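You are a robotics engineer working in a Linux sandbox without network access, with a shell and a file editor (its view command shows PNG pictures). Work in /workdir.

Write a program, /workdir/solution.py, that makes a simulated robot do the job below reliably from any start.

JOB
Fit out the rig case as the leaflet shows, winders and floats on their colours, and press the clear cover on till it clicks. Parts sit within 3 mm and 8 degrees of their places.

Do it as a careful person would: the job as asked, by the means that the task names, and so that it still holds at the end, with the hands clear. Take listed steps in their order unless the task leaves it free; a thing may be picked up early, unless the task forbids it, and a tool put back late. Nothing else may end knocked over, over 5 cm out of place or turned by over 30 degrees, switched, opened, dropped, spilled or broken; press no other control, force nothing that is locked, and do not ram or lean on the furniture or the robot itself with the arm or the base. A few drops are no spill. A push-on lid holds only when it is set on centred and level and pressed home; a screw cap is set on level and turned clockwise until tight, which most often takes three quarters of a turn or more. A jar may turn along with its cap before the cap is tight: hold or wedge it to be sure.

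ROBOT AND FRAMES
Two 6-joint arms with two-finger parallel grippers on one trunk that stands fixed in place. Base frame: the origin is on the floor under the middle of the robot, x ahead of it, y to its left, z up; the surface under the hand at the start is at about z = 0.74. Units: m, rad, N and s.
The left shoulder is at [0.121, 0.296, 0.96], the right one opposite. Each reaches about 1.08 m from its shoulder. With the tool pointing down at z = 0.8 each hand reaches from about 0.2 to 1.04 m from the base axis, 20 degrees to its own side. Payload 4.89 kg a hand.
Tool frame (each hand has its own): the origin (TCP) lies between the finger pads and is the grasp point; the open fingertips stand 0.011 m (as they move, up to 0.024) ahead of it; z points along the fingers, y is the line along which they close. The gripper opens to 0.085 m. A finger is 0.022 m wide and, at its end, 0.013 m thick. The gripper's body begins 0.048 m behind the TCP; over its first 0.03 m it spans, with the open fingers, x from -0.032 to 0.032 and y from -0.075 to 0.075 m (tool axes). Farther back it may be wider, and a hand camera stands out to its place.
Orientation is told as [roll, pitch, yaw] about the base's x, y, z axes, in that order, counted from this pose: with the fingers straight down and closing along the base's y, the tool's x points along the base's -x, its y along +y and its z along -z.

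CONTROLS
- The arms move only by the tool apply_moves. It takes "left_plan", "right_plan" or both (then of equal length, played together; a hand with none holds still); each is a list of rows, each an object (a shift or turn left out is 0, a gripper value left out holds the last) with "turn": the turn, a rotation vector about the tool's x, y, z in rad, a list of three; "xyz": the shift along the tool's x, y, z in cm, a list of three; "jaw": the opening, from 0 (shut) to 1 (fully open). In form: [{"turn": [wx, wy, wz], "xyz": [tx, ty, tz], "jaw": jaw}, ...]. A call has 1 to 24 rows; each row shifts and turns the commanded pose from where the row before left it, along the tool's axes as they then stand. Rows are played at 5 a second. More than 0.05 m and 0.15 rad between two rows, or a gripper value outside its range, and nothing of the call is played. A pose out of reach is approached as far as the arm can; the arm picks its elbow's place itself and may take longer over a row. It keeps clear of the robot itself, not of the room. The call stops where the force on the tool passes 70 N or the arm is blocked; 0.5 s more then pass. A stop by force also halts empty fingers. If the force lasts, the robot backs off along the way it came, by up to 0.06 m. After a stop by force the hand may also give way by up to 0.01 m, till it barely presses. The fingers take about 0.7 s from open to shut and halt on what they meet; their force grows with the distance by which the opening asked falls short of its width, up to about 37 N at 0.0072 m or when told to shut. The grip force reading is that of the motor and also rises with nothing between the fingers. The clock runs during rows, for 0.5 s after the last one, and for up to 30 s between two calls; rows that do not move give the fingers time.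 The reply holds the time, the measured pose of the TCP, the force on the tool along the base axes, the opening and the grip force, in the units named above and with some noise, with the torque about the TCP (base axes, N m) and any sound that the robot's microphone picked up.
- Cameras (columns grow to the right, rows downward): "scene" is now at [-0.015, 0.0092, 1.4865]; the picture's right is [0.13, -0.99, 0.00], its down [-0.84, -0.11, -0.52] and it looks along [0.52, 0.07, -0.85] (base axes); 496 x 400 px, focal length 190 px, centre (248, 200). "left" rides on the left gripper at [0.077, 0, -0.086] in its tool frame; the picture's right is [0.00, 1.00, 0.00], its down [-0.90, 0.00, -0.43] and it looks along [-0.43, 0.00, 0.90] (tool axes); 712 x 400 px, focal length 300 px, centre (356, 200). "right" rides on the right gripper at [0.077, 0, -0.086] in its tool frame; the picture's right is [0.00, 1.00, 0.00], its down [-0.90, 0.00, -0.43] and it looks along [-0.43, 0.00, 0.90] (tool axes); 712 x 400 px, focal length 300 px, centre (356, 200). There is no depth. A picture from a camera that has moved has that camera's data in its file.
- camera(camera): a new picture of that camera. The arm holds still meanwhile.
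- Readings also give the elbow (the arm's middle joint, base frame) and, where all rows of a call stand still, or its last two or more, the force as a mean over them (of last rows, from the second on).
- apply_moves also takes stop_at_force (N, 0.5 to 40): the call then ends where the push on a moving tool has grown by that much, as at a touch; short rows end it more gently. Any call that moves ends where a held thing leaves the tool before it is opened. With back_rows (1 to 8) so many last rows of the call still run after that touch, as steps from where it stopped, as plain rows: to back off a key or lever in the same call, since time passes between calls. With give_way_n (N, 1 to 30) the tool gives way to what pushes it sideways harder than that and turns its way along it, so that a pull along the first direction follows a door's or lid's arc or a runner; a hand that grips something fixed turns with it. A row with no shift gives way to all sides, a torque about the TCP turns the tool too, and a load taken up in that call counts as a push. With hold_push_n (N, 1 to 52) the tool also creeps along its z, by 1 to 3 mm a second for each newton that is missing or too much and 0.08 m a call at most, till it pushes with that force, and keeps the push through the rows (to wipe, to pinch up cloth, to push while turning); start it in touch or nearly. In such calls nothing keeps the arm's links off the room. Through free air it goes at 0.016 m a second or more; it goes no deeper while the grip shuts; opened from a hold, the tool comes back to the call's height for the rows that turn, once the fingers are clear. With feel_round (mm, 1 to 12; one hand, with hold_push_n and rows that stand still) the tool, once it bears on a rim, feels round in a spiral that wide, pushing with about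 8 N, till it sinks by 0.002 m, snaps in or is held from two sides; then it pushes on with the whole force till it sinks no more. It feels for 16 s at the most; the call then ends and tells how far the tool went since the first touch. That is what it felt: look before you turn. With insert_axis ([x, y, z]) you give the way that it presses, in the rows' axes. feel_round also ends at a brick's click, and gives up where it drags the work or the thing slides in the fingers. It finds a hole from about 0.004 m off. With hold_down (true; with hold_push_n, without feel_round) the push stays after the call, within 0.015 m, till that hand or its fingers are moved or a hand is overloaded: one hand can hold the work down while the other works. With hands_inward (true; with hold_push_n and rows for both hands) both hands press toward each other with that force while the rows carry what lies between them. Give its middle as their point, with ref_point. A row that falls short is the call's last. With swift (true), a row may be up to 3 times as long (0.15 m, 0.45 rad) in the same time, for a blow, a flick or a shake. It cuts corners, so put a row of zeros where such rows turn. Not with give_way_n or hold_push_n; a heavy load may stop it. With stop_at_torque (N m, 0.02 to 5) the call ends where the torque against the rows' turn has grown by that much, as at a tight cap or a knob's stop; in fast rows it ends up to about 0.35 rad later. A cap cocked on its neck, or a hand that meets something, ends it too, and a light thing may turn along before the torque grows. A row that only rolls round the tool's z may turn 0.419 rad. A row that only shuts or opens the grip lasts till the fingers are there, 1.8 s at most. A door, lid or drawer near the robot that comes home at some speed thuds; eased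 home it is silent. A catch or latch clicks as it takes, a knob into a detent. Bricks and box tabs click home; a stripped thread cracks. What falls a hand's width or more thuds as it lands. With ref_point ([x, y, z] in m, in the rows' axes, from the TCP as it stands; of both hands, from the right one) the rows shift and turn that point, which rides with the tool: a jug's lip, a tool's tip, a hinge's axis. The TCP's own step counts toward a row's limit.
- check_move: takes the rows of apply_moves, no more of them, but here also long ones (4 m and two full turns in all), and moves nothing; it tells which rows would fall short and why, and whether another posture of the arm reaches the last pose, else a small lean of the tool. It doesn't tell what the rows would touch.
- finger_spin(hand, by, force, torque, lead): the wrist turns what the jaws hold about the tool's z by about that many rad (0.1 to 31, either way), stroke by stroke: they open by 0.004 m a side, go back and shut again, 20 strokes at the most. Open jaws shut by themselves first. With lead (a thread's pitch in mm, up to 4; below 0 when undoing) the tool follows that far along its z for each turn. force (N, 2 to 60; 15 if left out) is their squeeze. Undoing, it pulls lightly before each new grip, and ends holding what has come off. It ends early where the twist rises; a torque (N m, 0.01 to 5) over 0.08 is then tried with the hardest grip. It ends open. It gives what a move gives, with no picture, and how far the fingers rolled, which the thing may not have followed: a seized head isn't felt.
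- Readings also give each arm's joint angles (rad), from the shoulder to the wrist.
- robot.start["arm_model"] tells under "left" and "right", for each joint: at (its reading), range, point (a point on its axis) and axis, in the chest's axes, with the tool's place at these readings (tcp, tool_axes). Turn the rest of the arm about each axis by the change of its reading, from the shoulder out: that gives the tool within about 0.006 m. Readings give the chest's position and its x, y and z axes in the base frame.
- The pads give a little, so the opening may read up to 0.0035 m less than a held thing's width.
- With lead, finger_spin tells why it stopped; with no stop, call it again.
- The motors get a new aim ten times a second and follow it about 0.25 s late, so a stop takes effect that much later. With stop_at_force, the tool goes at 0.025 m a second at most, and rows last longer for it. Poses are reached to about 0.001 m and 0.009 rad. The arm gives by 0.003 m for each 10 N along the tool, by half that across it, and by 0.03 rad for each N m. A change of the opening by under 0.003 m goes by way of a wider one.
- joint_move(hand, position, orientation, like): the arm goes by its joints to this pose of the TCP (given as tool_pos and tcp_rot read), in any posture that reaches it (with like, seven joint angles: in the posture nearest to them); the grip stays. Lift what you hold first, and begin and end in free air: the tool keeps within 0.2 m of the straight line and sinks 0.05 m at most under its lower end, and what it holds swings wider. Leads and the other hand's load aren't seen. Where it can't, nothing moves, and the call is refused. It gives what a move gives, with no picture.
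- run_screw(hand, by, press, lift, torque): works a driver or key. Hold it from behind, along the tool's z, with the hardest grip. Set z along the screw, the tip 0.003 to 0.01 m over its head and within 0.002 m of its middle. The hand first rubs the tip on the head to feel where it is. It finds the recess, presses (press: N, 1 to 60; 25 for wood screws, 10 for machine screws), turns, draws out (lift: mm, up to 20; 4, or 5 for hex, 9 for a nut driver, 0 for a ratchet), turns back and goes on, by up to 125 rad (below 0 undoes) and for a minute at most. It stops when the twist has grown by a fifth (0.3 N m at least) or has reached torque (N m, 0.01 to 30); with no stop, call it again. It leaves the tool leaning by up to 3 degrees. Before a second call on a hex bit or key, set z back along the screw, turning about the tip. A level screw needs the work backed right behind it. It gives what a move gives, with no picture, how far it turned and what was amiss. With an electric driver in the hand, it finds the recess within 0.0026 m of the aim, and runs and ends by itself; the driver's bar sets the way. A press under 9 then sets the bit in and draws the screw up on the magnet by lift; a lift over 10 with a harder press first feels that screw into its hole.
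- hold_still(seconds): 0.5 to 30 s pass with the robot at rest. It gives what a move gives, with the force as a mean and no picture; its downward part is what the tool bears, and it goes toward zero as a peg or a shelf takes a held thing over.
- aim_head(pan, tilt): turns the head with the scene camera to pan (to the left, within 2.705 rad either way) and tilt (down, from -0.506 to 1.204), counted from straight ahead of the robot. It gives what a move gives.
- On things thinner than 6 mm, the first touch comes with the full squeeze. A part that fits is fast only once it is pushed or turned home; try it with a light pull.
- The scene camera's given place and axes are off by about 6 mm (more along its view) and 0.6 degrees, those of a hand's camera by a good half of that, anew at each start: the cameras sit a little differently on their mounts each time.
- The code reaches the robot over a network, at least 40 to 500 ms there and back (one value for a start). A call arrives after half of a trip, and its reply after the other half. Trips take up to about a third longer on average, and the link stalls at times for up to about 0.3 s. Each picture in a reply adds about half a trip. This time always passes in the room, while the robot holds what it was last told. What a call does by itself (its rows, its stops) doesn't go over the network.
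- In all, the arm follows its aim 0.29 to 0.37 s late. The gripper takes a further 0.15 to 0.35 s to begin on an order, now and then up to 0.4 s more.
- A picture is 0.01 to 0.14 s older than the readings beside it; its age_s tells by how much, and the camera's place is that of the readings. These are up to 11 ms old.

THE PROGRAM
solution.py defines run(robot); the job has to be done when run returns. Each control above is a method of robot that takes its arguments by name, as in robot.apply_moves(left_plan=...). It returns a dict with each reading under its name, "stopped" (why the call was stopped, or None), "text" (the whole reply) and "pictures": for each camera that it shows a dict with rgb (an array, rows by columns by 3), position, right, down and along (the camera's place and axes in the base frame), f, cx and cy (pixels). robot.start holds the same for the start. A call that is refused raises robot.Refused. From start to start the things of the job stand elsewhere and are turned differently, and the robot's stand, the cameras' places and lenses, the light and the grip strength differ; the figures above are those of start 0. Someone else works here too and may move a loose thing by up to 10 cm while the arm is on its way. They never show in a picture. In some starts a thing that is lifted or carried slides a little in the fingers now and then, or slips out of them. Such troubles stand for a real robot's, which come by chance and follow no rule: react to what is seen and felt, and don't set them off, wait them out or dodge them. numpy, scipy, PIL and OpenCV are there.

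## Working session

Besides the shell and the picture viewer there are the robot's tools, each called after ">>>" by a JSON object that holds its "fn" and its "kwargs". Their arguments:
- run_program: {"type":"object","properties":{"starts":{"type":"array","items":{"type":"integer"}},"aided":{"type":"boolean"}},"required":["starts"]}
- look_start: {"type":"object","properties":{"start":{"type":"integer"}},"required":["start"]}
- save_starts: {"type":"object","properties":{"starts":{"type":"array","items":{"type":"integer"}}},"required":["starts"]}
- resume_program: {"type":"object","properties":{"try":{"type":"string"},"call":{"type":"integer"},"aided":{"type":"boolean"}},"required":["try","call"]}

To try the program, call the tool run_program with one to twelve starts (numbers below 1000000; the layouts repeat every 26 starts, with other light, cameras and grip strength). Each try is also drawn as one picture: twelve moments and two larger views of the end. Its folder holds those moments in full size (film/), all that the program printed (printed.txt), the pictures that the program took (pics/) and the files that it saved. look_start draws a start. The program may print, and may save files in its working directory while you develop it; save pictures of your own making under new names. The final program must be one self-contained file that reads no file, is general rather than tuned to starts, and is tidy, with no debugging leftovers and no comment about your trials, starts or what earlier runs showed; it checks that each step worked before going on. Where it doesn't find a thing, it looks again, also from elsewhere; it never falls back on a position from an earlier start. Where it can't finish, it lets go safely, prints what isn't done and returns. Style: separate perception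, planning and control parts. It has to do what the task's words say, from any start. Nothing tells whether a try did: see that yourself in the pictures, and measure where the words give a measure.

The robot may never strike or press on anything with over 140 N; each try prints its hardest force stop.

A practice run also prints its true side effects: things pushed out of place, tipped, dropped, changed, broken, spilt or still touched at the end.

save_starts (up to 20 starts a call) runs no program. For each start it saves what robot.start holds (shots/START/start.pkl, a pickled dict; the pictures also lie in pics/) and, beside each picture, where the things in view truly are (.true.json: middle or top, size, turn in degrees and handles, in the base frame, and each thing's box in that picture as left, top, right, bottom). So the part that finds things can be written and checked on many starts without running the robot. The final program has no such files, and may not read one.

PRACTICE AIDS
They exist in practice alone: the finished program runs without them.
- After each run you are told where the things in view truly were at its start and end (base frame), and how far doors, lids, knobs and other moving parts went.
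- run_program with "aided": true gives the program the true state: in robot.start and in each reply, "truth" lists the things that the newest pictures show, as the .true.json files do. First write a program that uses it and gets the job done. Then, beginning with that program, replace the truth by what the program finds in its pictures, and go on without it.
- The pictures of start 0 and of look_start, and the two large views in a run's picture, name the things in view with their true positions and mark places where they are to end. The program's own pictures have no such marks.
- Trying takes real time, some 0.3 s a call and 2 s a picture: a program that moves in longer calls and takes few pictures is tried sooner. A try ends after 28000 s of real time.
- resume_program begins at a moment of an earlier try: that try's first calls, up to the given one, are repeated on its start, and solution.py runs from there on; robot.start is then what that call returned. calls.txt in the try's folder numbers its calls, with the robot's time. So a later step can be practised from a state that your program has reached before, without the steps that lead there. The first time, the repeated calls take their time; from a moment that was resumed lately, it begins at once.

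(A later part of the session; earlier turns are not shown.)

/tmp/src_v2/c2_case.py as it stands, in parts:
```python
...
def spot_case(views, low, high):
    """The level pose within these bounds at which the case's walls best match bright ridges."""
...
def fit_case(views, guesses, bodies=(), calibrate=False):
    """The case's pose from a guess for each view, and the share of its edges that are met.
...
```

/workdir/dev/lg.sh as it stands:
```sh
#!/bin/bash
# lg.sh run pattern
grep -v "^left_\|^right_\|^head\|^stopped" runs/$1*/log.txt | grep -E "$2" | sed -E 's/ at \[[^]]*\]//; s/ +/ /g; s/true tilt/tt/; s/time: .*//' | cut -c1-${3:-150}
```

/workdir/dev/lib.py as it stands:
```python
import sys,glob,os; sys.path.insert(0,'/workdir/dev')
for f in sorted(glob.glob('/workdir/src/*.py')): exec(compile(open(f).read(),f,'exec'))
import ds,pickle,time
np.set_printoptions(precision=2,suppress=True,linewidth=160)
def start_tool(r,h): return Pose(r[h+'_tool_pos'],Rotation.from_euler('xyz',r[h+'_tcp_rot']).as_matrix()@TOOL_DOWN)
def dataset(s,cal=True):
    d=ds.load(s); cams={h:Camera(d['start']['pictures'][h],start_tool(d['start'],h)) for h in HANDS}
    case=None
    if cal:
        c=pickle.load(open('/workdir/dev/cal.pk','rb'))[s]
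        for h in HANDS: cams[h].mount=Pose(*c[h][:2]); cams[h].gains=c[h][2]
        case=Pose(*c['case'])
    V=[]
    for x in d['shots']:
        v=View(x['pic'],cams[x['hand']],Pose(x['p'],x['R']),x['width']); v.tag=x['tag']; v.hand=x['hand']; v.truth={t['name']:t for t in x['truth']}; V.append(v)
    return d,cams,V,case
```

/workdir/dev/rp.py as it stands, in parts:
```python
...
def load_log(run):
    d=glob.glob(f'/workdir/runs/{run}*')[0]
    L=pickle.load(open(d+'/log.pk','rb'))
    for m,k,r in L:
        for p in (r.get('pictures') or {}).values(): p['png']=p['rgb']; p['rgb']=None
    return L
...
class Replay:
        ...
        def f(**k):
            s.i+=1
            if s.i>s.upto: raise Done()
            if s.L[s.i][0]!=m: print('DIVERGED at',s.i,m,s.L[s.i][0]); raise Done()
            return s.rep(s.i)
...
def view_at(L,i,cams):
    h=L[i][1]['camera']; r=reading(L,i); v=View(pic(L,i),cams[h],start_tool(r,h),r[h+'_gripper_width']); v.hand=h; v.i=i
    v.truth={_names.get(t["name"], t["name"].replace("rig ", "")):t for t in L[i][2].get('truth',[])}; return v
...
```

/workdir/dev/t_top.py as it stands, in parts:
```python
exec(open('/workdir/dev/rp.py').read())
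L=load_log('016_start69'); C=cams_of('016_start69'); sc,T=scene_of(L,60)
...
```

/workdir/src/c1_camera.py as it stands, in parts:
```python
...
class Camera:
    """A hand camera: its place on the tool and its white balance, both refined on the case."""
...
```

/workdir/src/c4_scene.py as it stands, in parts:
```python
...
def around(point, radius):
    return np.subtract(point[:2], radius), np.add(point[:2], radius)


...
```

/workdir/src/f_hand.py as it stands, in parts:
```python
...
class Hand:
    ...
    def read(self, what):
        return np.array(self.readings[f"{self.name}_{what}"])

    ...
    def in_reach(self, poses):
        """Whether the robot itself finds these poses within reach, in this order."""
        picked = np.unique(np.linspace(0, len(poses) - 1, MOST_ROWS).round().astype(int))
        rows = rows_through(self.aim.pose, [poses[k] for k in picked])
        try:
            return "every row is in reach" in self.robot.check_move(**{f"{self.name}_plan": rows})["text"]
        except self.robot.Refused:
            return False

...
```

```bash
cd /workdir; cat dev/rp.py | head -70; dev/lg.sh 017_start52 "." 170 | head -90
```

```text
exec(open('/workdir/dev/lib.py').read())
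def load_log(run):
    d=glob.glob(f'/workdir/runs/{run}*')[0]
    L=pickle.load(open(d+'/log.pk','rb'))
    for m,k,r in L:
        for p in (r.get('pictures') or {}).values(): p['png']=p['rgb']; p['rgb']=None
    return L
def pic(L,i,c=None):
    r=L[i][2]['pictures']; p=dict(r[c or L[i][1]['camera']]); p['rgb']=cv2.imdecode(p['png'],1); return p
_w=open('/workdir/dev/wrap.py').read(); exec(_w[:_w.index('class _Rec')])
class Done(Exception): pass
class Replay:
    class Refused(Exception): pass
    def __init__(s,L,upto=None): s.L=L; s.i=0; s.upto=upto or len(L)-1; s.start=s.rep(0)
    def rep(s,i):
        d=dict(s.L[i][2])
        if d.get('pictures'): d['pictures']={c:pic(s.L,i,c) for c in d['pictures']}
        for t in d.get("truth") or []: _truth[_names.get(t["name"], t["name"].replace("rig ", ""))] = t
        _T['n']=i; return d
    def __getattr__(s,m):
        def f(**k):
            s.i+=1
            if s.i>s.upto: raise Done()
            if s.L[s.i][0]!=m: print('DIVERGED at',s.i,m,s.L[s.i][0]); raise Done()
            return s.rep(s.i)
        return f
def replay(run,upto=None):
    L=load_log(run); job=Job(Replay(L,upto))
    try: job.do()
    except Done: pass
    return job,L
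def reading(L,i):
    while 'left_tool_pos' not in L[i][2]: i-=1
    return L[i][2]
def view_at(L,i,cams):
    h=L[i][1]['camera']; r=reading(L,i); v=View(pic(L,i),cams[h],start_tool(r,h),r[h+'_gripper_width']); v.hand=h; v.i=i
    v.truth={_names.get(t["name"], t["name"].replace("rig ", "")):t for t in L[i][2].get('truth',[])}; return v
def cams_of(run):
    f=f'/tmp/cams_{run}.pk'
    if not os.path.exists(f):
        L=load_log(run); hands={}
        rb=Replay(L); rd=dict(rb.start); out={}
        for h in HANDS:
            c=Camera(rd['pictures'][h],start_tool(rd,h)); idx=[i for i,(m,k,r) in enumerate(L) if m=='camera' and k['camera']==h][:8]
            V=[view_at(L,i,{h:c}) for i in idx]; V=[v for v in V if v.pose.p[2]<1.05][:6]
            t=[v.truth['case'] for v in V if 'case' in v.truth][0]; g=level_pose(*t['centre'][:2],TABLE,np.radians(t['yaw']))
            case,sc=fit_case(V,[fit_case([v],[spot_case([v],*around(g.p,0.05))])[0] for v in V],calibrate=True)
            out[h]=(c.mount.p,c.mount.R,white_balance(V,case))
        pickle.dump(out,open(f,'wb'))
    o=pickle.load(open(f,'rb')); cams={}
    for h in HANDS:
        c=Camera.__new__(Camera); c.mount=c.given=Pose(*o[h][:2]); c.gains=o[h][2]; cams[h]=c
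    return cams
def crop(v,p,r=60,z=3):
    c=np.round(v.project(np.array(p))).astype(int); im=np.pad(np.clip(v.rgb*110/np.median(v.rgb),0,255),((400,400),(400,400),(0,0)))
    c=np.clip(c,-300,[1000,700])
    return cv2.resize(im[c[1]+400-r:c[1]+400+r,c[0]+400-r:c[0]+400+r],None,fx=z,fy=z,interpolation=cv2.INTER_CUBIC).clip(0,255)
def shots(L,a,b): return [i for i in range(a,min(b+1,len(L))) if L[i][0]=='camera']
def drawfit(v,name,pose,centre,r=55,z=3,paint=None,col=(0,255,0),im=None):
    c=np.round(v.project(np.array(centre))).astype(int)
    if im is None:
        if paint is None: im=crop(v,centre,r,z)
        else: im=np.dstack([cv2.resize(np.pad(paint*255,400)[c[1]+400-r:c[1]+400+r,c[0]+400-r:c[0]+400+r],None,fx=z,fy=z)]*3)
    im=np.ascontiguousarray(im).astype(np.uint8)
    if pose is not None:
        for pts,_,_ in outline(v,SHAPES[name],pose,3):
            for p in (v.project(pts)-c+r+0.5)*z: cv2.circle(im,(int(p[0]),int(p[1])),1,col,-1)
    return im
def scene_of(L,i,without=()):
    T={}
case [np.float64(0.57), np.float64(0.57)]
calibrated left 6 0.94
 [106] survey cover 0.00 tilt 0.0 yaw 88.5 | err [-219.8 45.9 -0. ] tt 0 yaw -97.0
 [106] survey long divider 0.00 tilt 0.0 yaw -90.0 | err [-0.2 0.7 -0.1] tt 0 yaw -90.0
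 [106] survey short divider 0.00 tilt 0.0 yaw -89.9 | err [-0.4 0.4 0.5] tt 0 yaw -90.0
 [106] survey blue winder 0.00 tilt 89.8 yaw -62.8 | err [0.3 0.5 0.7] tt 0 yaw 24.0
 [106] survey orange winder 0.00 tilt 89.9 yaw -81.6 | err [-0.3 0.3 0.2] tt 0 yaw -172.0
 [106] survey red winder 0.00 tilt 89.6 yaw -74.6 | err [-0. 0.3 0.9] tt 0 yaw -166.0
 [106] survey green winder 0.00 tilt 90.6 yaw 100.9 | err [-0.1 0.8 0.8] tt 0 yaw -179.0
 [106] survey yellow winder 0.00 tilt 89.6 yaw -138.3 | err [-0.2 0.4 -0.3] tt 0 yaw 136.0
 [106] survey tub 0.00 tilt 0.5 yaw -1.1 | err [0.1 0.4 2.1] tt 0 yaw 20.0
 [106] survey orange float 0.00 tilt 0.0 yaw 0.9 | err [-0. 0.4 0. ] tt 0 yaw 179.0
 [106] survey white float 0.00 tilt 0.0 yaw -4.7 | err [-0.1 0.8 0. ] tt 0 yaw 144.0
 [106] survey small sinker 0.00 tilt 0.0 yaw 0.6 | err [-0.6 0.5 0. ] tt 0 yaw -156.0
 [106] survey medium sinker 0.00 tilt 0.0 yaw 0.6 | err [-0.5 0.1 0. ] tt 0 yaw 73.0
 [106] survey large sinker 0.00 tilt 0.0 yaw -1.8 | err [ 0.1 0.4 -0. ] tt 0 yaw 43.0
 [113] examine long divider 0.77 tilt 0.0 yaw -90.0 | err [-0.1 0.1 -0. ] tt 0 yaw -90.0
 [119] examine orange float 0.80 tilt 0.0 yaw 12.2 | err [0.1 0.3 0. ] tt 0 yaw 179.0
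 [125] examine red winder 0.87 tilt 89.8 yaw -75.1 | err [0. 0.1 0.3] tt 0 yaw -166.0
 plan left 5.1 0 refused 0
 moving aside red winder
 [131] confirm red winder 0.73 tilt 90.0 yaw -76.8 | err [-0.4 0.1 0.6] tt 0 yaw -166.0
 width 0.0161 0.016 34.1
 [134] gripped red winder 0.00 tilt 89.8 yaw 13.4 | err [0.1 0.3 0.4] tt 1 yaw -166.0
 set down False [-0.1 -1.07 7.14]
 [147] examine long divider 0.80 tilt 0.0 yaw -90.0 | err [0. 0. 0.4] tt 0 yaw -90.0
 [153] examine orange float 0.79 tilt 0.0 yaw -10.9 | err [-0.1 0.2 0. ] tt 0 yaw 179.0
long divider: the fingers can't get at it
 [160] examine short divider 0.66 tilt 0.0 yaw -90.0 | err [-0.1 0.2 0.3] tt 0 yaw -90.0
 [166] examine green winder 0.94 tilt 89.7 yaw -86.2 | err [ 0.2 -0.1 -0.3] tt 0 yaw -179.0
 plan left 5.6 0 refused 0
 moving aside green winder
 [172] confirm green winder 0.73 tilt 89.6 yaw -87.7 | err [-0.1 -0.1 1.4] tt 0 yaw -179.0
 width 0.0161 0.016 33.7
 [175] gripped green winder 0.00 tilt 89.7 yaw 90.2 | err [ 0.3 -1.3 0. ] tt 0 yaw -179.0
 set down False [-0.37 -0.62 0.62]
 [188] examine short divider 0.71 tilt 0.0 yaw -89.9 | err [-0.1 0.2 0.1] tt 0 yaw -90.0
 [194] examine large sinker 0.68 tilt 0.0 yaw 2.1 | err [ 0. -0.1 -0. ] tt 0 yaw 43.0
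 [194] rival medium sinker 0.57 tilt 26.6 yaw -158.1 | err [128.6 127.4 18.9] tt 0 yaw 73.0
 [194] rival small sinker 0.51 tilt 140.0 yaw -172.2 | err [119.9 266.1 14.1] tt 0 yaw -156.0
short divider: the fingers can't get at it
 [200] examine red winder 0.90 tilt 89.8 yaw 130.6 | err [ 0.2 -0.4 0.4] tt 0 yaw -135.0
 plan left 8.7 1.5 refused 0
 [206] confirm red winder 0.71 tilt 90.2 yaw 135.5 | err [-0.3 -0.4 0.6] tt 0 yaw -135.0
 width 0.0158 0.016 33.6
 [212] gripped red winder 0.00 tilt 89.9 yaw 76.4 | err [ 0.2 -0.4 0.5] tt 0 yaw -135.0
 [213] lost red winder 0.00 tilt 179.6 yaw 135.0 | err [ 0.2 -0.1 117. ] tt 0 yaw -135.0
red winder: it slipped out of the fingers
 [220] examine red winder 0.86 tilt 89.5 yaw 122.5 | err [-0.6 -0.6 1.3] tt 0 yaw -135.0
 plan left 8.7 1.5 refused 0
 [226] confirm red winder 0.72 tilt 89.8 yaw -30.7 | err [-0.4 -0.6 0.5] tt 0 yaw -135.0
 width 0.0161 0.016 34.2
 [229] gripped red winder 0.00 tilt 89.5 yaw 44.5 | err [-0.3 -0.3 1.4] tt 1 yaw -135.0
 [232] held red winder 0.00 tilt 90.1 yaw 178.0 | err [1.1 0.3 1. ] tt 45 yaw -91.0
 [233] case case 0.97 tilt 0.0 yaw -91.9 | err [ 0.7 -0.1 -12. ] tt 0 yaw -92.0
 [234] held red winder 0.00 tilt 90.1 yaw 178.0 | err [0.9 0.4 0.8] tt 45 yaw -91.0
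 [235] case case 0.95 tilt 0.0 yaw -91.9 | err [ 0.8 -0.2 -12. ] tt 0 yaw -92.0
 thread False [0. 0. 0.] [ 1.46 -0.06 0.77] [ 0. -0.8 1.3]
 [240] case case 0.98 tilt 0.0 yaw -91.9 | err [ 1.1 -0.2 -12. ] tt 0 yaw -92.0
 [240] seated? red winder 0.68 tilt 90.0 yaw 90.0 | err [-0.4 0.2 0. ] tt 45 yaw -91.0
 [246] examine orange winder 0.90 tilt 89.7 yaw -79.8 | err [-0.2 0.1 0.3] tt 0 yaw -172.0
 plan left 11.6 1.5 refused 0
 [252] confirm orange winder 0.74 tilt 89.8 yaw 95.8 | err [-0.1 0.6 1.8] tt 0 yaw -172.0
 width 0.016 0.016 33.7
 [255] gripped orange winder 0.00 tilt 89.8 yaw 7.5 | err [0.8 0.4 0.2] tt 1 yaw -172.0
 [258] held orange winder 0.00 tilt 90.2 yaw 178.1 | err [-0.1 0.6 0.6] tt 45 yaw -91.0
 [259] case case 0.98 tilt 0.0 yaw -92.0 | err [ 0.7 -0.3 -12. ] tt 0 yaw -92.0
 [260] held orange winder 0.00 tilt 90.2 yaw 178.1 | err [ 0.2 -0.2 0.4] tt 45 yaw -91.0
 [261] case case 0.94 tilt 0.0 yaw -91.9 | err [ 0.8 -0.4 -12. ] tt 0 yaw -92.0
 thread False [0. 0. 0.] [ 0.5 -0.39 0.09] [-1. -0.4 1.1]
 [268] case case 0.98 tilt 0.0 yaw -92.0 | err [ 0.1 -0.2 -12. ] tt 0 yaw -92.0
 [268] seated? orange winder 0.73 tilt 90.0 yaw -89.7 | err [ 0.6 0.3 -0. ] tt 45 yaw -91.0
 [274] examine yellow winder 0.91 tilt 90.0 yaw 46.1 | err [-0.6 0.1 0.5] tt 0 yaw 136.0
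 plan left 11.3 1.5 refused 0
 [280] confirm yellow winder 0.74 tilt 89.5 yaw 47.4 | err [-0.7 0. 1.3] tt 0 yaw 136.0
 width 0.0159 0.016 33.7
 [283] gripped yellow winder 0.00 tilt 90.0 yaw 135.9 | err [-0.2 -0.3 0.5] tt 1 yaw 136.0
 [284] STOP stopped in row 8 (left hand): the held thing left the tool; the commanded pose is now the measured one
 [284] lost yellow winder 0.00 tilt 179.7 yaw -134.3 | err [ 1.3 -1.3 124.5] tt 0 yaw 136.0
yellow winder: it slipped out of the fingers
 [291] examine yellow winder 0.92 tilt 89.8 yaw 51.9 | err [ 0.3 -0.5 0.8] tt 0 yaw 136.0
 plan left 11.3 1.5 refused 0
 [297] confirm yellow winder 0.71 tilt 88.9 yaw -141.3 | err [-0.4 -0.7 1.5] tt 0 yaw 136.0
 width 0.0162 0.016 34.1
 [300] gripped yellow winder 0.00 tilt 89.1 yaw 146.3 | err [-0.1 -0.4 0.8] tt 0 yaw 136.0
 [303] held yellow winder 0.00 tilt 89.9 yaw 178.0 | err [0.8 0. 0.5] tt 45 yaw 89.0
 [304] case case 0.99 tilt 0.0 yaw -92.0 | err [ -0.4 -0.3 -12. ] tt 0 yaw -92.0
 [306] held yellow winder 0.00 tilt 89.8 yaw 177.9 | err [1.2 0.1 1. ] tt 45 yaw 89.0
 [307] case case 0.99 tilt 0.0 yaw -92.0 | err [ -0. -0.4 -12. ] tt 0 yaw -92.0
 thread False [0. 0. 0.] [-0.16 -0.09 0.76] [ 0.2 -1.1 0.1]
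```

```bash
cd /workdir; cat > /tmp/t.py <<'E'
exec(open('/workdir/dev/rp.py').read())
import sys
for run,rng in (('017_start92',range(25,125)),('017_start52',range(1,60))):
    L=load_log(run); print(run)
    for i in rng:
        m,k,r=L[i]
        if m=='check_move': 
            if 'every row' not in r['text']: print(i,list(k)[0],r['text'][:260].replace('\n',' '))
        elif m=='camera': print(i,'cam',k['camera'],end=' | ')
        else: print(i,list(k)[0][:1],np.round(r['left_tool_pos'],2),np.round(r['right_tool_pos'],2),r['stopped'] or '')
E
python3 /tmp/t.py | cut -c1-330 | head -120
```

```text
017_start92
25 r [0.4  0.38 1.4 ] [ 0.26 -0.34  0.87] 
26 cam right | 28 r [0.4  0.38 1.4 ] [ 0.4  -0.38  1.4 ] 
30 l [0.55 0.22 1.15] [ 0.4  -0.38  1.4 ] 
31 cam left | 33 l [0.45 0.15 1.14] [ 0.4  -0.38  1.4 ] 
34 cam left | 36 l [ 0.35 -0.29  0.86] [ 0.4  -0.38  1.4 ] 
37 cam left | 38 left_plan left hand would fall short: row 13, 14 (row 13: the arm would meet the other arm; short by 0.006 m and 0.087 rad; no clear posture reaches the last pose from here)
39 left_plan left hand would fall short: row 17, 18 (row 17: the arm would meet the other arm; short by 0.005 m and 0.052 rad; no clear posture reaches the last pose from here)
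41 l [ 0.25 -0.25  0.87] [ 0.4  -0.38  1.4 ] 
42 cam left | 44 l [ 0.37 -0.24  0.86] [ 0.4  -0.38  1.4 ] 
45 cam left | 47 l [ 0.3  -0.21  0.87] [ 0.4  -0.38  1.4 ] 
48 cam left | 50 l [ 0.38 -0.32  0.86] [ 0.4  -0.38  1.4 ] 
51 cam left | 53 l [ 0.24 -0.33  0.87] [ 0.4  -0.38  1.4 ] 
54 cam left | 56 l [ 0.36 -0.29  0.86] [ 0.4  -0.38  1.4 ] 
57 cam left | 58 left_plan left hand would fall short: row 13, 14 (row 13: the arm would meet the other arm; short by 0.004 m and 0.052 rad; no clear posture reaches the last pose from here; it does with the tool turned by [-0.07, 0.524, -0.052] rad about the base axes)
59 left_plan left hand would fall short: row 17, 18 (row 17: the arm would meet the other arm; short by 0.003 m and 0.035 rad; no clear posture reaches the last pose from here; it does with the tool turned by [-0.07, 0.524, -0.052] rad about the base axes)
61 l [ 0.25 -0.25  0.87] [ 0.4  -0.38  1.4 ] 
62 cam left | 64 l [ 0.37 -0.25  0.86] [ 0.4  -0.38  1.4 ] 
65 cam left | 67 l [ 0.3  -0.22  0.87] [ 0.4  -0.38  1.4 ] 
68 cam left | 70 l [ 0.39 -0.32  0.86] [ 0.4  -0.38  1.4 ] 
71 cam left | 73 l [ 0.25 -0.33  0.87] [ 0.4  -0.38  1.4 ] 
74 cam left | 76 l [ 0.35 -0.29  0.86] [ 0.4  -0.38  1.4 ] 
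77 cam left | 78 left_plan left hand would fall short: row 13, 14 (row 13: the arm would meet the other arm; short by 0.004 m and 0.052 rad; no clear posture reaches the last pose from here; it does with the tool turned by [-0.07, 0.524, -0.052] rad about the base axes)
79 left_plan left hand would fall short: row 18 (row 18: the arm would meet the other arm; short by 0.013 m and 0.122 rad; no clear posture reaches the last pose from here; it does with the tool turned by [-0.07, 0.524, -0.052] rad about the base axes)
81 l [ 0.25 -0.25  0.87] [ 0.4  -0.38  1.4 ] 
82 cam left | 84 l [ 0.38 -0.25  0.86] [ 0.4  -0.38  1.4 ] 
85 cam left | 87 l [ 0.3  -0.22  0.87] [ 0.4  -0.38  1.4 ] 
88 cam left | 90 l [ 0.39 -0.32  0.86] [ 0.4  -0.38  1.4 ] 
91 cam left | 93 l [ 0.25 -0.33  0.87] [ 0.4  -0.38  1.4 ] 
94 cam left | 96 l [ 0.26 -0.29  0.9 ] [ 0.4  -0.38  1.4 ] 
97 right_plan right hand would fall short: row 8, 9, 10, 11, 12, 13, 14, 15, 16, 17, 18 (row 8: the arm would meet the other arm; short by 0.005 m and 0.0 rad; another posture of the arm reaches the last pose)
99 r [ 0.26 -0.29  0.9 ] [0.33 0.17 0.99] 
100 cam right | 101 right_plan right hand would fall short: row 4, 5 (row 4: the arm would meet the other arm; short by 0.008 m and 0.0 rad; no clear posture reaches the last pose from here; it does with the tool turned by [0.244, 0.0, -0.105] rad about the base axes)
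102 right_plan right hand would fall short: row 9 (row 9: the arm would meet the other arm; short by 0.013 m and 0.105 rad; no clear posture reaches the last pose from here; it does with the tool turned by [0.244, 0.0, -0.105] rad about the base axes)
104 r [ 0.26 -0.29  0.9 ] [0.47 0.15 0.99] 
105 cam right | 106 right_plan right hand would fall short: row 3, 4 (row 3: the arm would meet the other arm; short by 0.026 m and 0.0 rad; no clear posture reaches the last pose from here; it does with the tool turned by [0.192, -0.14, -0.105] rad about the base axes)
107 right_plan right hand would fall short: row 11, 12, 13 (row 11: the arm would meet the other arm; short by 0.009 m and 0.122 rad; no clear posture reaches the last pose from here; it does with the tool turned by [0.192, -0.14, -0.105] rad about the base axes)
108 right_plan right hand would fall short: row 7 (row 7: the arm would meet the other arm; short by 0.022 m and 0.052 rad; no clear posture reaches the last pose from here; it does with the tool turned by [0.244, 0.0, -0.105] rad about the base axes)
109 right_plan right hand would fall short: row 11 (row 11: the arm would meet the other arm; short by 0.007 m and 0.017 rad; no clear posture reaches the last pose from here; it does with the tool turned by [0.244, 0.0, -0.105] rad about the base axes)
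110 right_plan right hand would fall short: row 10, 11, 12 (row 10: the arm would meet the other arm; short by 0.019 m and 0.105 rad; no clear posture reaches the last pose from here; it does with the tool turned by [0.244, -0.052, -0.087] rad about the base axes)
111 right_plan right hand would fall short: row 13 (row 13: the arm would meet the other arm; short by 0.013 m and 0.087 rad; no clear posture reaches the last pose from here; it does with the tool turned by [0.244, -0.052, -0.087] rad about the base axes)
113 r [ 0.26 -0.29  0.9 ] [ 0.57 -0.09  0.99] 
114 cam right | 116 r [ 0.26 -0.29  0.9 ] [ 0.47 -0.1   0.99] 
117 cam right | 118 right_plan right hand would fall short: row 3, 4, 5 (row 3: the arm would meet the other arm; short by 0.023 m and 0.0 rad; no clear posture reaches the last pose from here)
119 right_plan right hand would fall short: row 4, 5, 6, 7, 8, 9 (row 4: the arm would meet the other arm; short by 0.012 m and 0.105 rad; no clear posture reaches the last pose from here)
120 right_plan right hand would fall short: row 4, 5, 6, 7 (row 4: the arm would meet the other arm; short by 0.025 m and 0.105 rad; no clear posture reaches the last pose from here)
121 right_plan right hand would fall short: row 4, 5, 6, 7, 8, 9, 10, 11 (row 4: the arm would meet the other arm; short by 0.012 m and 0.105 rad; no clear posture reaches the last pose from here)
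122 right_plan right hand would fall short: row 4, 5, 6, 7 (row 4: the arm would meet the other arm; short by 0.025 m and 0.105 rad; no clear posture reaches the last pose from here)
123 right_plan right hand would fall short: row 4, 5, 6, 7, 8, 9, 10, 11 (row 4: the arm would meet the other arm; short by 0.013 m and 0.105 rad; no clear posture reaches the last pose from here)
124 right_plan right hand would fall short: row 8, 9, 10, 11, 12, 13, 14, 15, 16, 17, 18, 19, 20, 21, 22, 23, 24 (row 8: the arm would meet the other arm; short by 0.006 m and 0.122 rad; no clear posture reaches the last pose from here)
017_start52
2 l [0.4  0.38 1.4 ] [ 0.56 -0.08  1.01] 
4 r [0.4  0.38 1.4 ] [ 0.55 -0.22  1.15] 
5 cam right | 7 r [0.4  0.38 1.4 ] [ 0.45 -0.15  1.14] 
8 cam right | 10 r [0.4  0.38 1.4 ] [ 0.38 -0.08  0.86] 
11 cam right | 13 r [0.4  0.38 1.4 ] [ 0.27 -0.04  0.87] 
14 cam right | 16 r [0.4  0.38 1.4 ] [ 0.41 -0.04  0.86] 
17 cam right | 19 r [0.4  0.38 1.4 ] [0.35 0.   0.87] 
20 cam right | 22 r [0.4  0.38 1.4 ] [ 0.41 -0.12  0.86] 
23 cam right | 25 r [0.4  0.38 1.4 ] [ 0.27 -0.1   0.87] 
26 cam right | 28 r [0.4  0.38 1.4 ] [ 0.38 -0.08  0.86] 
29 cam right | 31 r [0.4  0.38 1.4 ] [ 0.27 -0.04  0.87] 
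32 cam right | 34 r [0.4  0.38 1.4 ] [ 0.41 -0.05  0.86] 
35 cam right | 37 r [0.4  0.38 1.4 ] [ 0.35 -0.    0.87] 
38 cam right | 40 r [0.4  0.38 1.4 ] [ 0.41 -0.12  0.86] 
41 cam right | 43 r [0.4  0.38 1.4 ] [ 0.27 -0.1   0.87] 
44 cam right | 46 r [0.4  0.38 1.4 ] [ 0.38 -0.08  0.86] 
47 cam right | 49 r [0.4  0.38 1.4 ] [ 0.27 -0.04  0.87] 
50 cam right | 52 r [0.4  0.38 1.4 ] [ 0.41 -0.05  0.87] 
53 cam right | 55 r [0.4  0.38 1.4 ] [ 0.35 -0.    0.87] 
56 cam right | 58 r [0.4  0.38 1.4 ] [ 0.41 -0.12  0.86] 
59 cam right | 
```

```bash
cd /workdir; cat > /tmp/t.py <<'E'
exec(open('/workdir/dev/rp.py').read())
L=load_log('017_start92')
for i in (93,95,96):
    m,k,r=L[i]; print(i,m,len(list(k.values())[0]), r['text'][:900].replace('\n',' | '))
for run,h,idx in (('017_start92','left',[37,42,45,48,51,54]),('017_start52','right',[11,14,17,20,23,26])):
    L=load_log(run); rb=Replay(L); rd=dict(rb.start)
    c=Camera(rd['pictures'][h],start_tool(rd,h)); V=[view_at(L,i,{h:c}) for i in idx]
    t=V[0].truth['case']; print(t['centre'],t['yaw'])
    for v in V:
        g=spot_case([v],*around(np.array(t['centre']),0.13)); f,s=fit_case([v],[g]); print(g.p,np.degrees(g.yaw),f.p,np.degrees(f.yaw),s)
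E
python3 /tmp/t.py; cat src/c2_case.py
```

```text
93 apply_moves 6 time: 125.6 | left_tool_pos: [0.2477, -0.3318, 0.87] | left_tcp_rot: [0.004, 0.003, -1.292] | left_force: [0.0, -0.4, 0.6] | left_mean force: [-0.22, 0.3, -0.19] | left_torque: [0.01, 0.0, 0.01] | left_gripper_width: 0.0852 | left_gripper_force: 0.1 | left_joint angles: [1.154, 0.787, 0.0, 1.171, 1.955, 1.574, -0.138] | left_elbow: [0.1765, 0.1411, 1.2569] | right_tool_pos: [0.4002, -0.3807, 1.4005] | right_tcp_rot: [0.003, 0.002, 0.002] | right_force: [-0.2, 0.6, 0.0] | right_mean force: [-0.19, 0.42, 0.12] | right_torque: [0.02, -0.01, 0.03] | right_gripper_width: 0.0849 | right_gripper_force: 0.1 | right_joint angles: [-0.29, -0.175, 0.0, 1.005, 0.827, 1.567, -0.29] | right_elbow: [-0.0099, -0.3897, 1.3793] | left joints allow a turn about the tool's z of: [0.349, -0.349] | chest position: [-0.0003, 0.0, 0.96] | chest axes: [[1.0, 0.0, 0.0], [0.0, 1.0, 0.0], [0.0, 0.0, 1.0]] | head pan, tilt: [-0.293, 1.073]
95 check_move 22 every row is in reach
96 apply_moves 22 time: 137.0 | left_tool_pos: [0.2575, -0.2857, 0.9048] | left_tcp_rot: [0.004, -0.005, -1.213] | left_force: [0.4, -0.2, -0.8] | left_torque: [-0.01, 0.0, -0.04] | left_gripper_width: 0.0852 | left_gripper_force: 0.0 | left_joint angles: [1.115, 0.651, 0.0, 1.316, 1.974, 1.574, -0.098] | left_elbow: [0.1669, 0.1842, 1.3001] | left hand out of reach, approached as far as the arm can: row 2 (row 2: the arm would meet the other arm; short by 0.032 m and 0.052 rad) | right_tool_pos: [0.4002, -0.3804, 1.4005] | right_tcp_rot: [0.003, 0.002, 0.002] | right_force: [0.0, -0.5, 0.1] | right_torque: [-0.04, 0.0, 0.0] | right_gripper_width: 0.0849 | right_gripper_force: 0.1 | right_joint angles: [-0.288, -0.175, 0.0, 1.005, 0.827, 1.567, -0.29] | right_elbow: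 [-0.0099, -0.3897, 1.3793] | left joints allow a turn about the tool's z of: [0.0, -0.698] | chest position: [-0.0003, 0.0001, 0.96] | chest axes: [[1.0, 0.0001, 0.0001], [-0.0001, 
[0.295, -0.296, 0.752] -79.0
[ 0.3  -0.29  0.74] -78.0 [ 0.3  -0.29  0.74] -79.25672144617734 0.24606299212598426
[ 0.29 -0.29  0.74] -78.0 [ 0.29 -0.29  0.74] -78.27909050262092 0.2261640798226164
[ 0.29 -0.29  0.74] -82.00000000000001 [ 0.29 -0.29  0.74] -81.78051361139914 0.2717678100263852
[ 0.3  -0.29  0.74] -78.0 [ 0.3  -0.29  0.74] -78.77840915989775 0.16247582205029013
[ 0.26 -0.33  0.74] -167.99999999999997 [ 0.26 -0.33  0.74] -167.38271281111554 0.16768916155419222
[ 0.3  -0.3   0.74] -78.0 [ 0.3  -0.3   0.74] -78.37537804270734 0.2602040816326531
[0.328, -0.082, 0.752] -92.0
[ 0.32 -0.06  0.74] -91.99999999999999 [ 0.32 -0.06  0.74] -91.70358323824392 0.155893536121673
[ 0.33 -0.08  0.74] -91.99999999999999 [ 0.33 -0.08  0.74] -92.4082309686956 0.27540106951871657
[ 0.32 -0.04  0.74] -96.00000000000001 [ 0.32 -0.04  0.74] -96.66326205721815 0.2111368909512761
[ 0.33 -0.08  0.74] -91.99999999999999 [ 0.33 -0.08  0.74] -92.08316791423907 0.2504816955684008
[ 0.3  -0.06  0.74] -178.00000000000003 [ 0.3  -0.06  0.74] -177.45191241019072 0.14038876889848811
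[ 0.33 -0.08  0.74] -91.99999999999999 [ 0.33 -0.08  0.74] -92.43876762238389 0.31725888324873097


# ---------------------------------------------------------------- perception: the case

CASE_POINTS, CASE_OUTWARD = case_edges()


def spot_case(views, low, high):
    """The level pose within these bounds at which the case's walls best match bright ridges."""
    step, half = 2 * MM, 75
    grid = floor_grid(np.subtract(low, half * step), np.add(high, half * step), TABLE + 21 * MM, step)
    ridges = 0
    for view in views:
        flat = view.at(view.brightness, grid)
        seen = cv2.erode(view.at(view.clear, grid), np.ones((7, 7), np.uint8))
        contrast = cv2.GaussianBlur(flat, (0, 0), 0.6) - cv2.GaussianBlur(flat, (0, 0), 2.0)
        ridges = ridges + seen * np.tanh(contrast / 0.08)
    best = (-np.inf, None)
    for yaw in np.radians(np.arange(0, 360, 2)):
        crests = (CASE_POINTS - 1.5 * MM * CASE_OUTWARD) @ yawed(yaw).T
        columns, rows = np.round(crests[:, :2] / step).astype(int).T + half
        template = np.zeros((2 * half + 1,) * 2, np.float32)
        np.add.at(template, (rows, columns), 1)
        _, score, _, (column, row) = cv2.minMaxLoc(cv2.matchTemplate(ridges, template, cv2.TM_CCORR))
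        if score > best[0]:
            best = score, level_pose(*grid[row + half, column + half, :2], TABLE, yaw)
    return best[1]


def match_case(view, case, clear, reach):
    """The case's edge points in sight: those met in the picture, where, and along which normals."""
    points, outward = case.outward(CASE_POINTS), CASE_OUTWARD @ case.R.T
    pixels = view.project(points)
    along = view.project(points + 1e-4 * np.cross(UP, outward)) - pixels
    normals = unit(along[:, ::-1] * [-1, 1])
    offsets = np.arange(-reach - 0.5, reach + 0.51, 0.25)
    profile = view.sample(view.brightness, pixels[:, None] + offsets[:, None] * normals[:, None])
    misses, _, drop = best_offsets(profile[:, :-4] - profile[:, 4:], offsets[2:-2], reach)
    sighted = view.sample(clear, pixels) > 0.99
    met = sighted & (drop > 0.05)
    return CASE_POINTS[met], (pixels + misses[:, None] * normals)[met], normals[met], sighted.sum()


def fit_case(views, guesses, bodies=(), calibrate=False):
    """The case's pose from a guess for each view, and the share of its edges that are met.

    With calibrate, the camera's mount is fitted along with it."""
    camera, case = views[0].camera, guesses[0]
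    clears = [view.clear * (1 - view.covered(bodies, 2)) for view in views]
    stiffness = np.r_[1, 1, 1e12, 1e12, 1e12, 1, np.full(6, 1e4 if calibrate else 1e12)]
    for reach, scale in ((5, 4), (4, 2), (3, 1), (3, 0.6), (2, 0.4), (2, 0.4)):
        rows, misses, sighted = [], [], 0
        for view, guess, clear in zip(views, guesses, clears):
            own, pixels, normals, count = match_case(view, guess, clear, reach)
            points = case.outward(own)
            slopes = view.slopes(points, normals)
            rows.append(np.hstack([slopes, np.cross(points - case.p, slopes), -slopes @ view.tool.R,
                                   -np.cross(points - view.pose.p, slopes) @ view.tool.R]))
            misses.append(((pixels - view.project(points)) * normals).sum(1))
            sighted += count
        misses = np.concatenate(misses)
        strain = np.r_[np.zeros(6), camera.mount.p - camera.given.p,
                       turn_vector(camera.mount.R @ camera.given.R.T)] * calibrate
        step = robust_step(np.vstack(rows), misses, scale, stiffness, strain)
        case = level_pose(*(case.p + step[:3])[:2], TABLE, case.yaw + step[5])
        guesses = [case] * len(views)
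        if calibrate:
            camera.mount = camera.mount.nudged(step[6:])
    return case, np.sum(np.abs(misses) < 0.8) / max(sighted, 150)


def white_balance(views, case):
    """Gains that make the bare floor of the empty case grey."""
    floor = case.outward(floor_grid((-0.1, -0.018), (0.1, 0.005), CASE_FLOOR * MM, 3 * MM).reshape(-1, 3))
    colours = [view.at(view.raw.astype(np.float32), floor)[view.at(view.clear, floor) > 0.99] for view in views]
    colour = np.median(np.vstack(colours), 0)
    return (colour.mean() / colour).astype(np.float32)


def read_colours(views, case):
    """The colours of the case's pockets and of its posts, in their order."""
    def best_order(colours, marks):
        shown = np.array([[np.mean([view.at(view.paint(colour), case.outward(mark * MM)) for view in views])
                           for colour in colours] for mark in marks])
        order = max(itertools.permutations(range(len(colours))), key=lambda order: shown[range(len(order)), order].sum())
        return [colours[k] for k in order]

    pocket_floor = floor_grid((-6, -15), (7, 16), CASE_FLOOR, 3).reshape(-1, 3)
    return (best_order(WINDER_COLOURS, [pocket_floor + [x, y, 0] for x, y in POCKETS]),
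            best_order(FLOAT_COLOURS, [6 * circle(16) + post[:3] for post in POSTS]))
```

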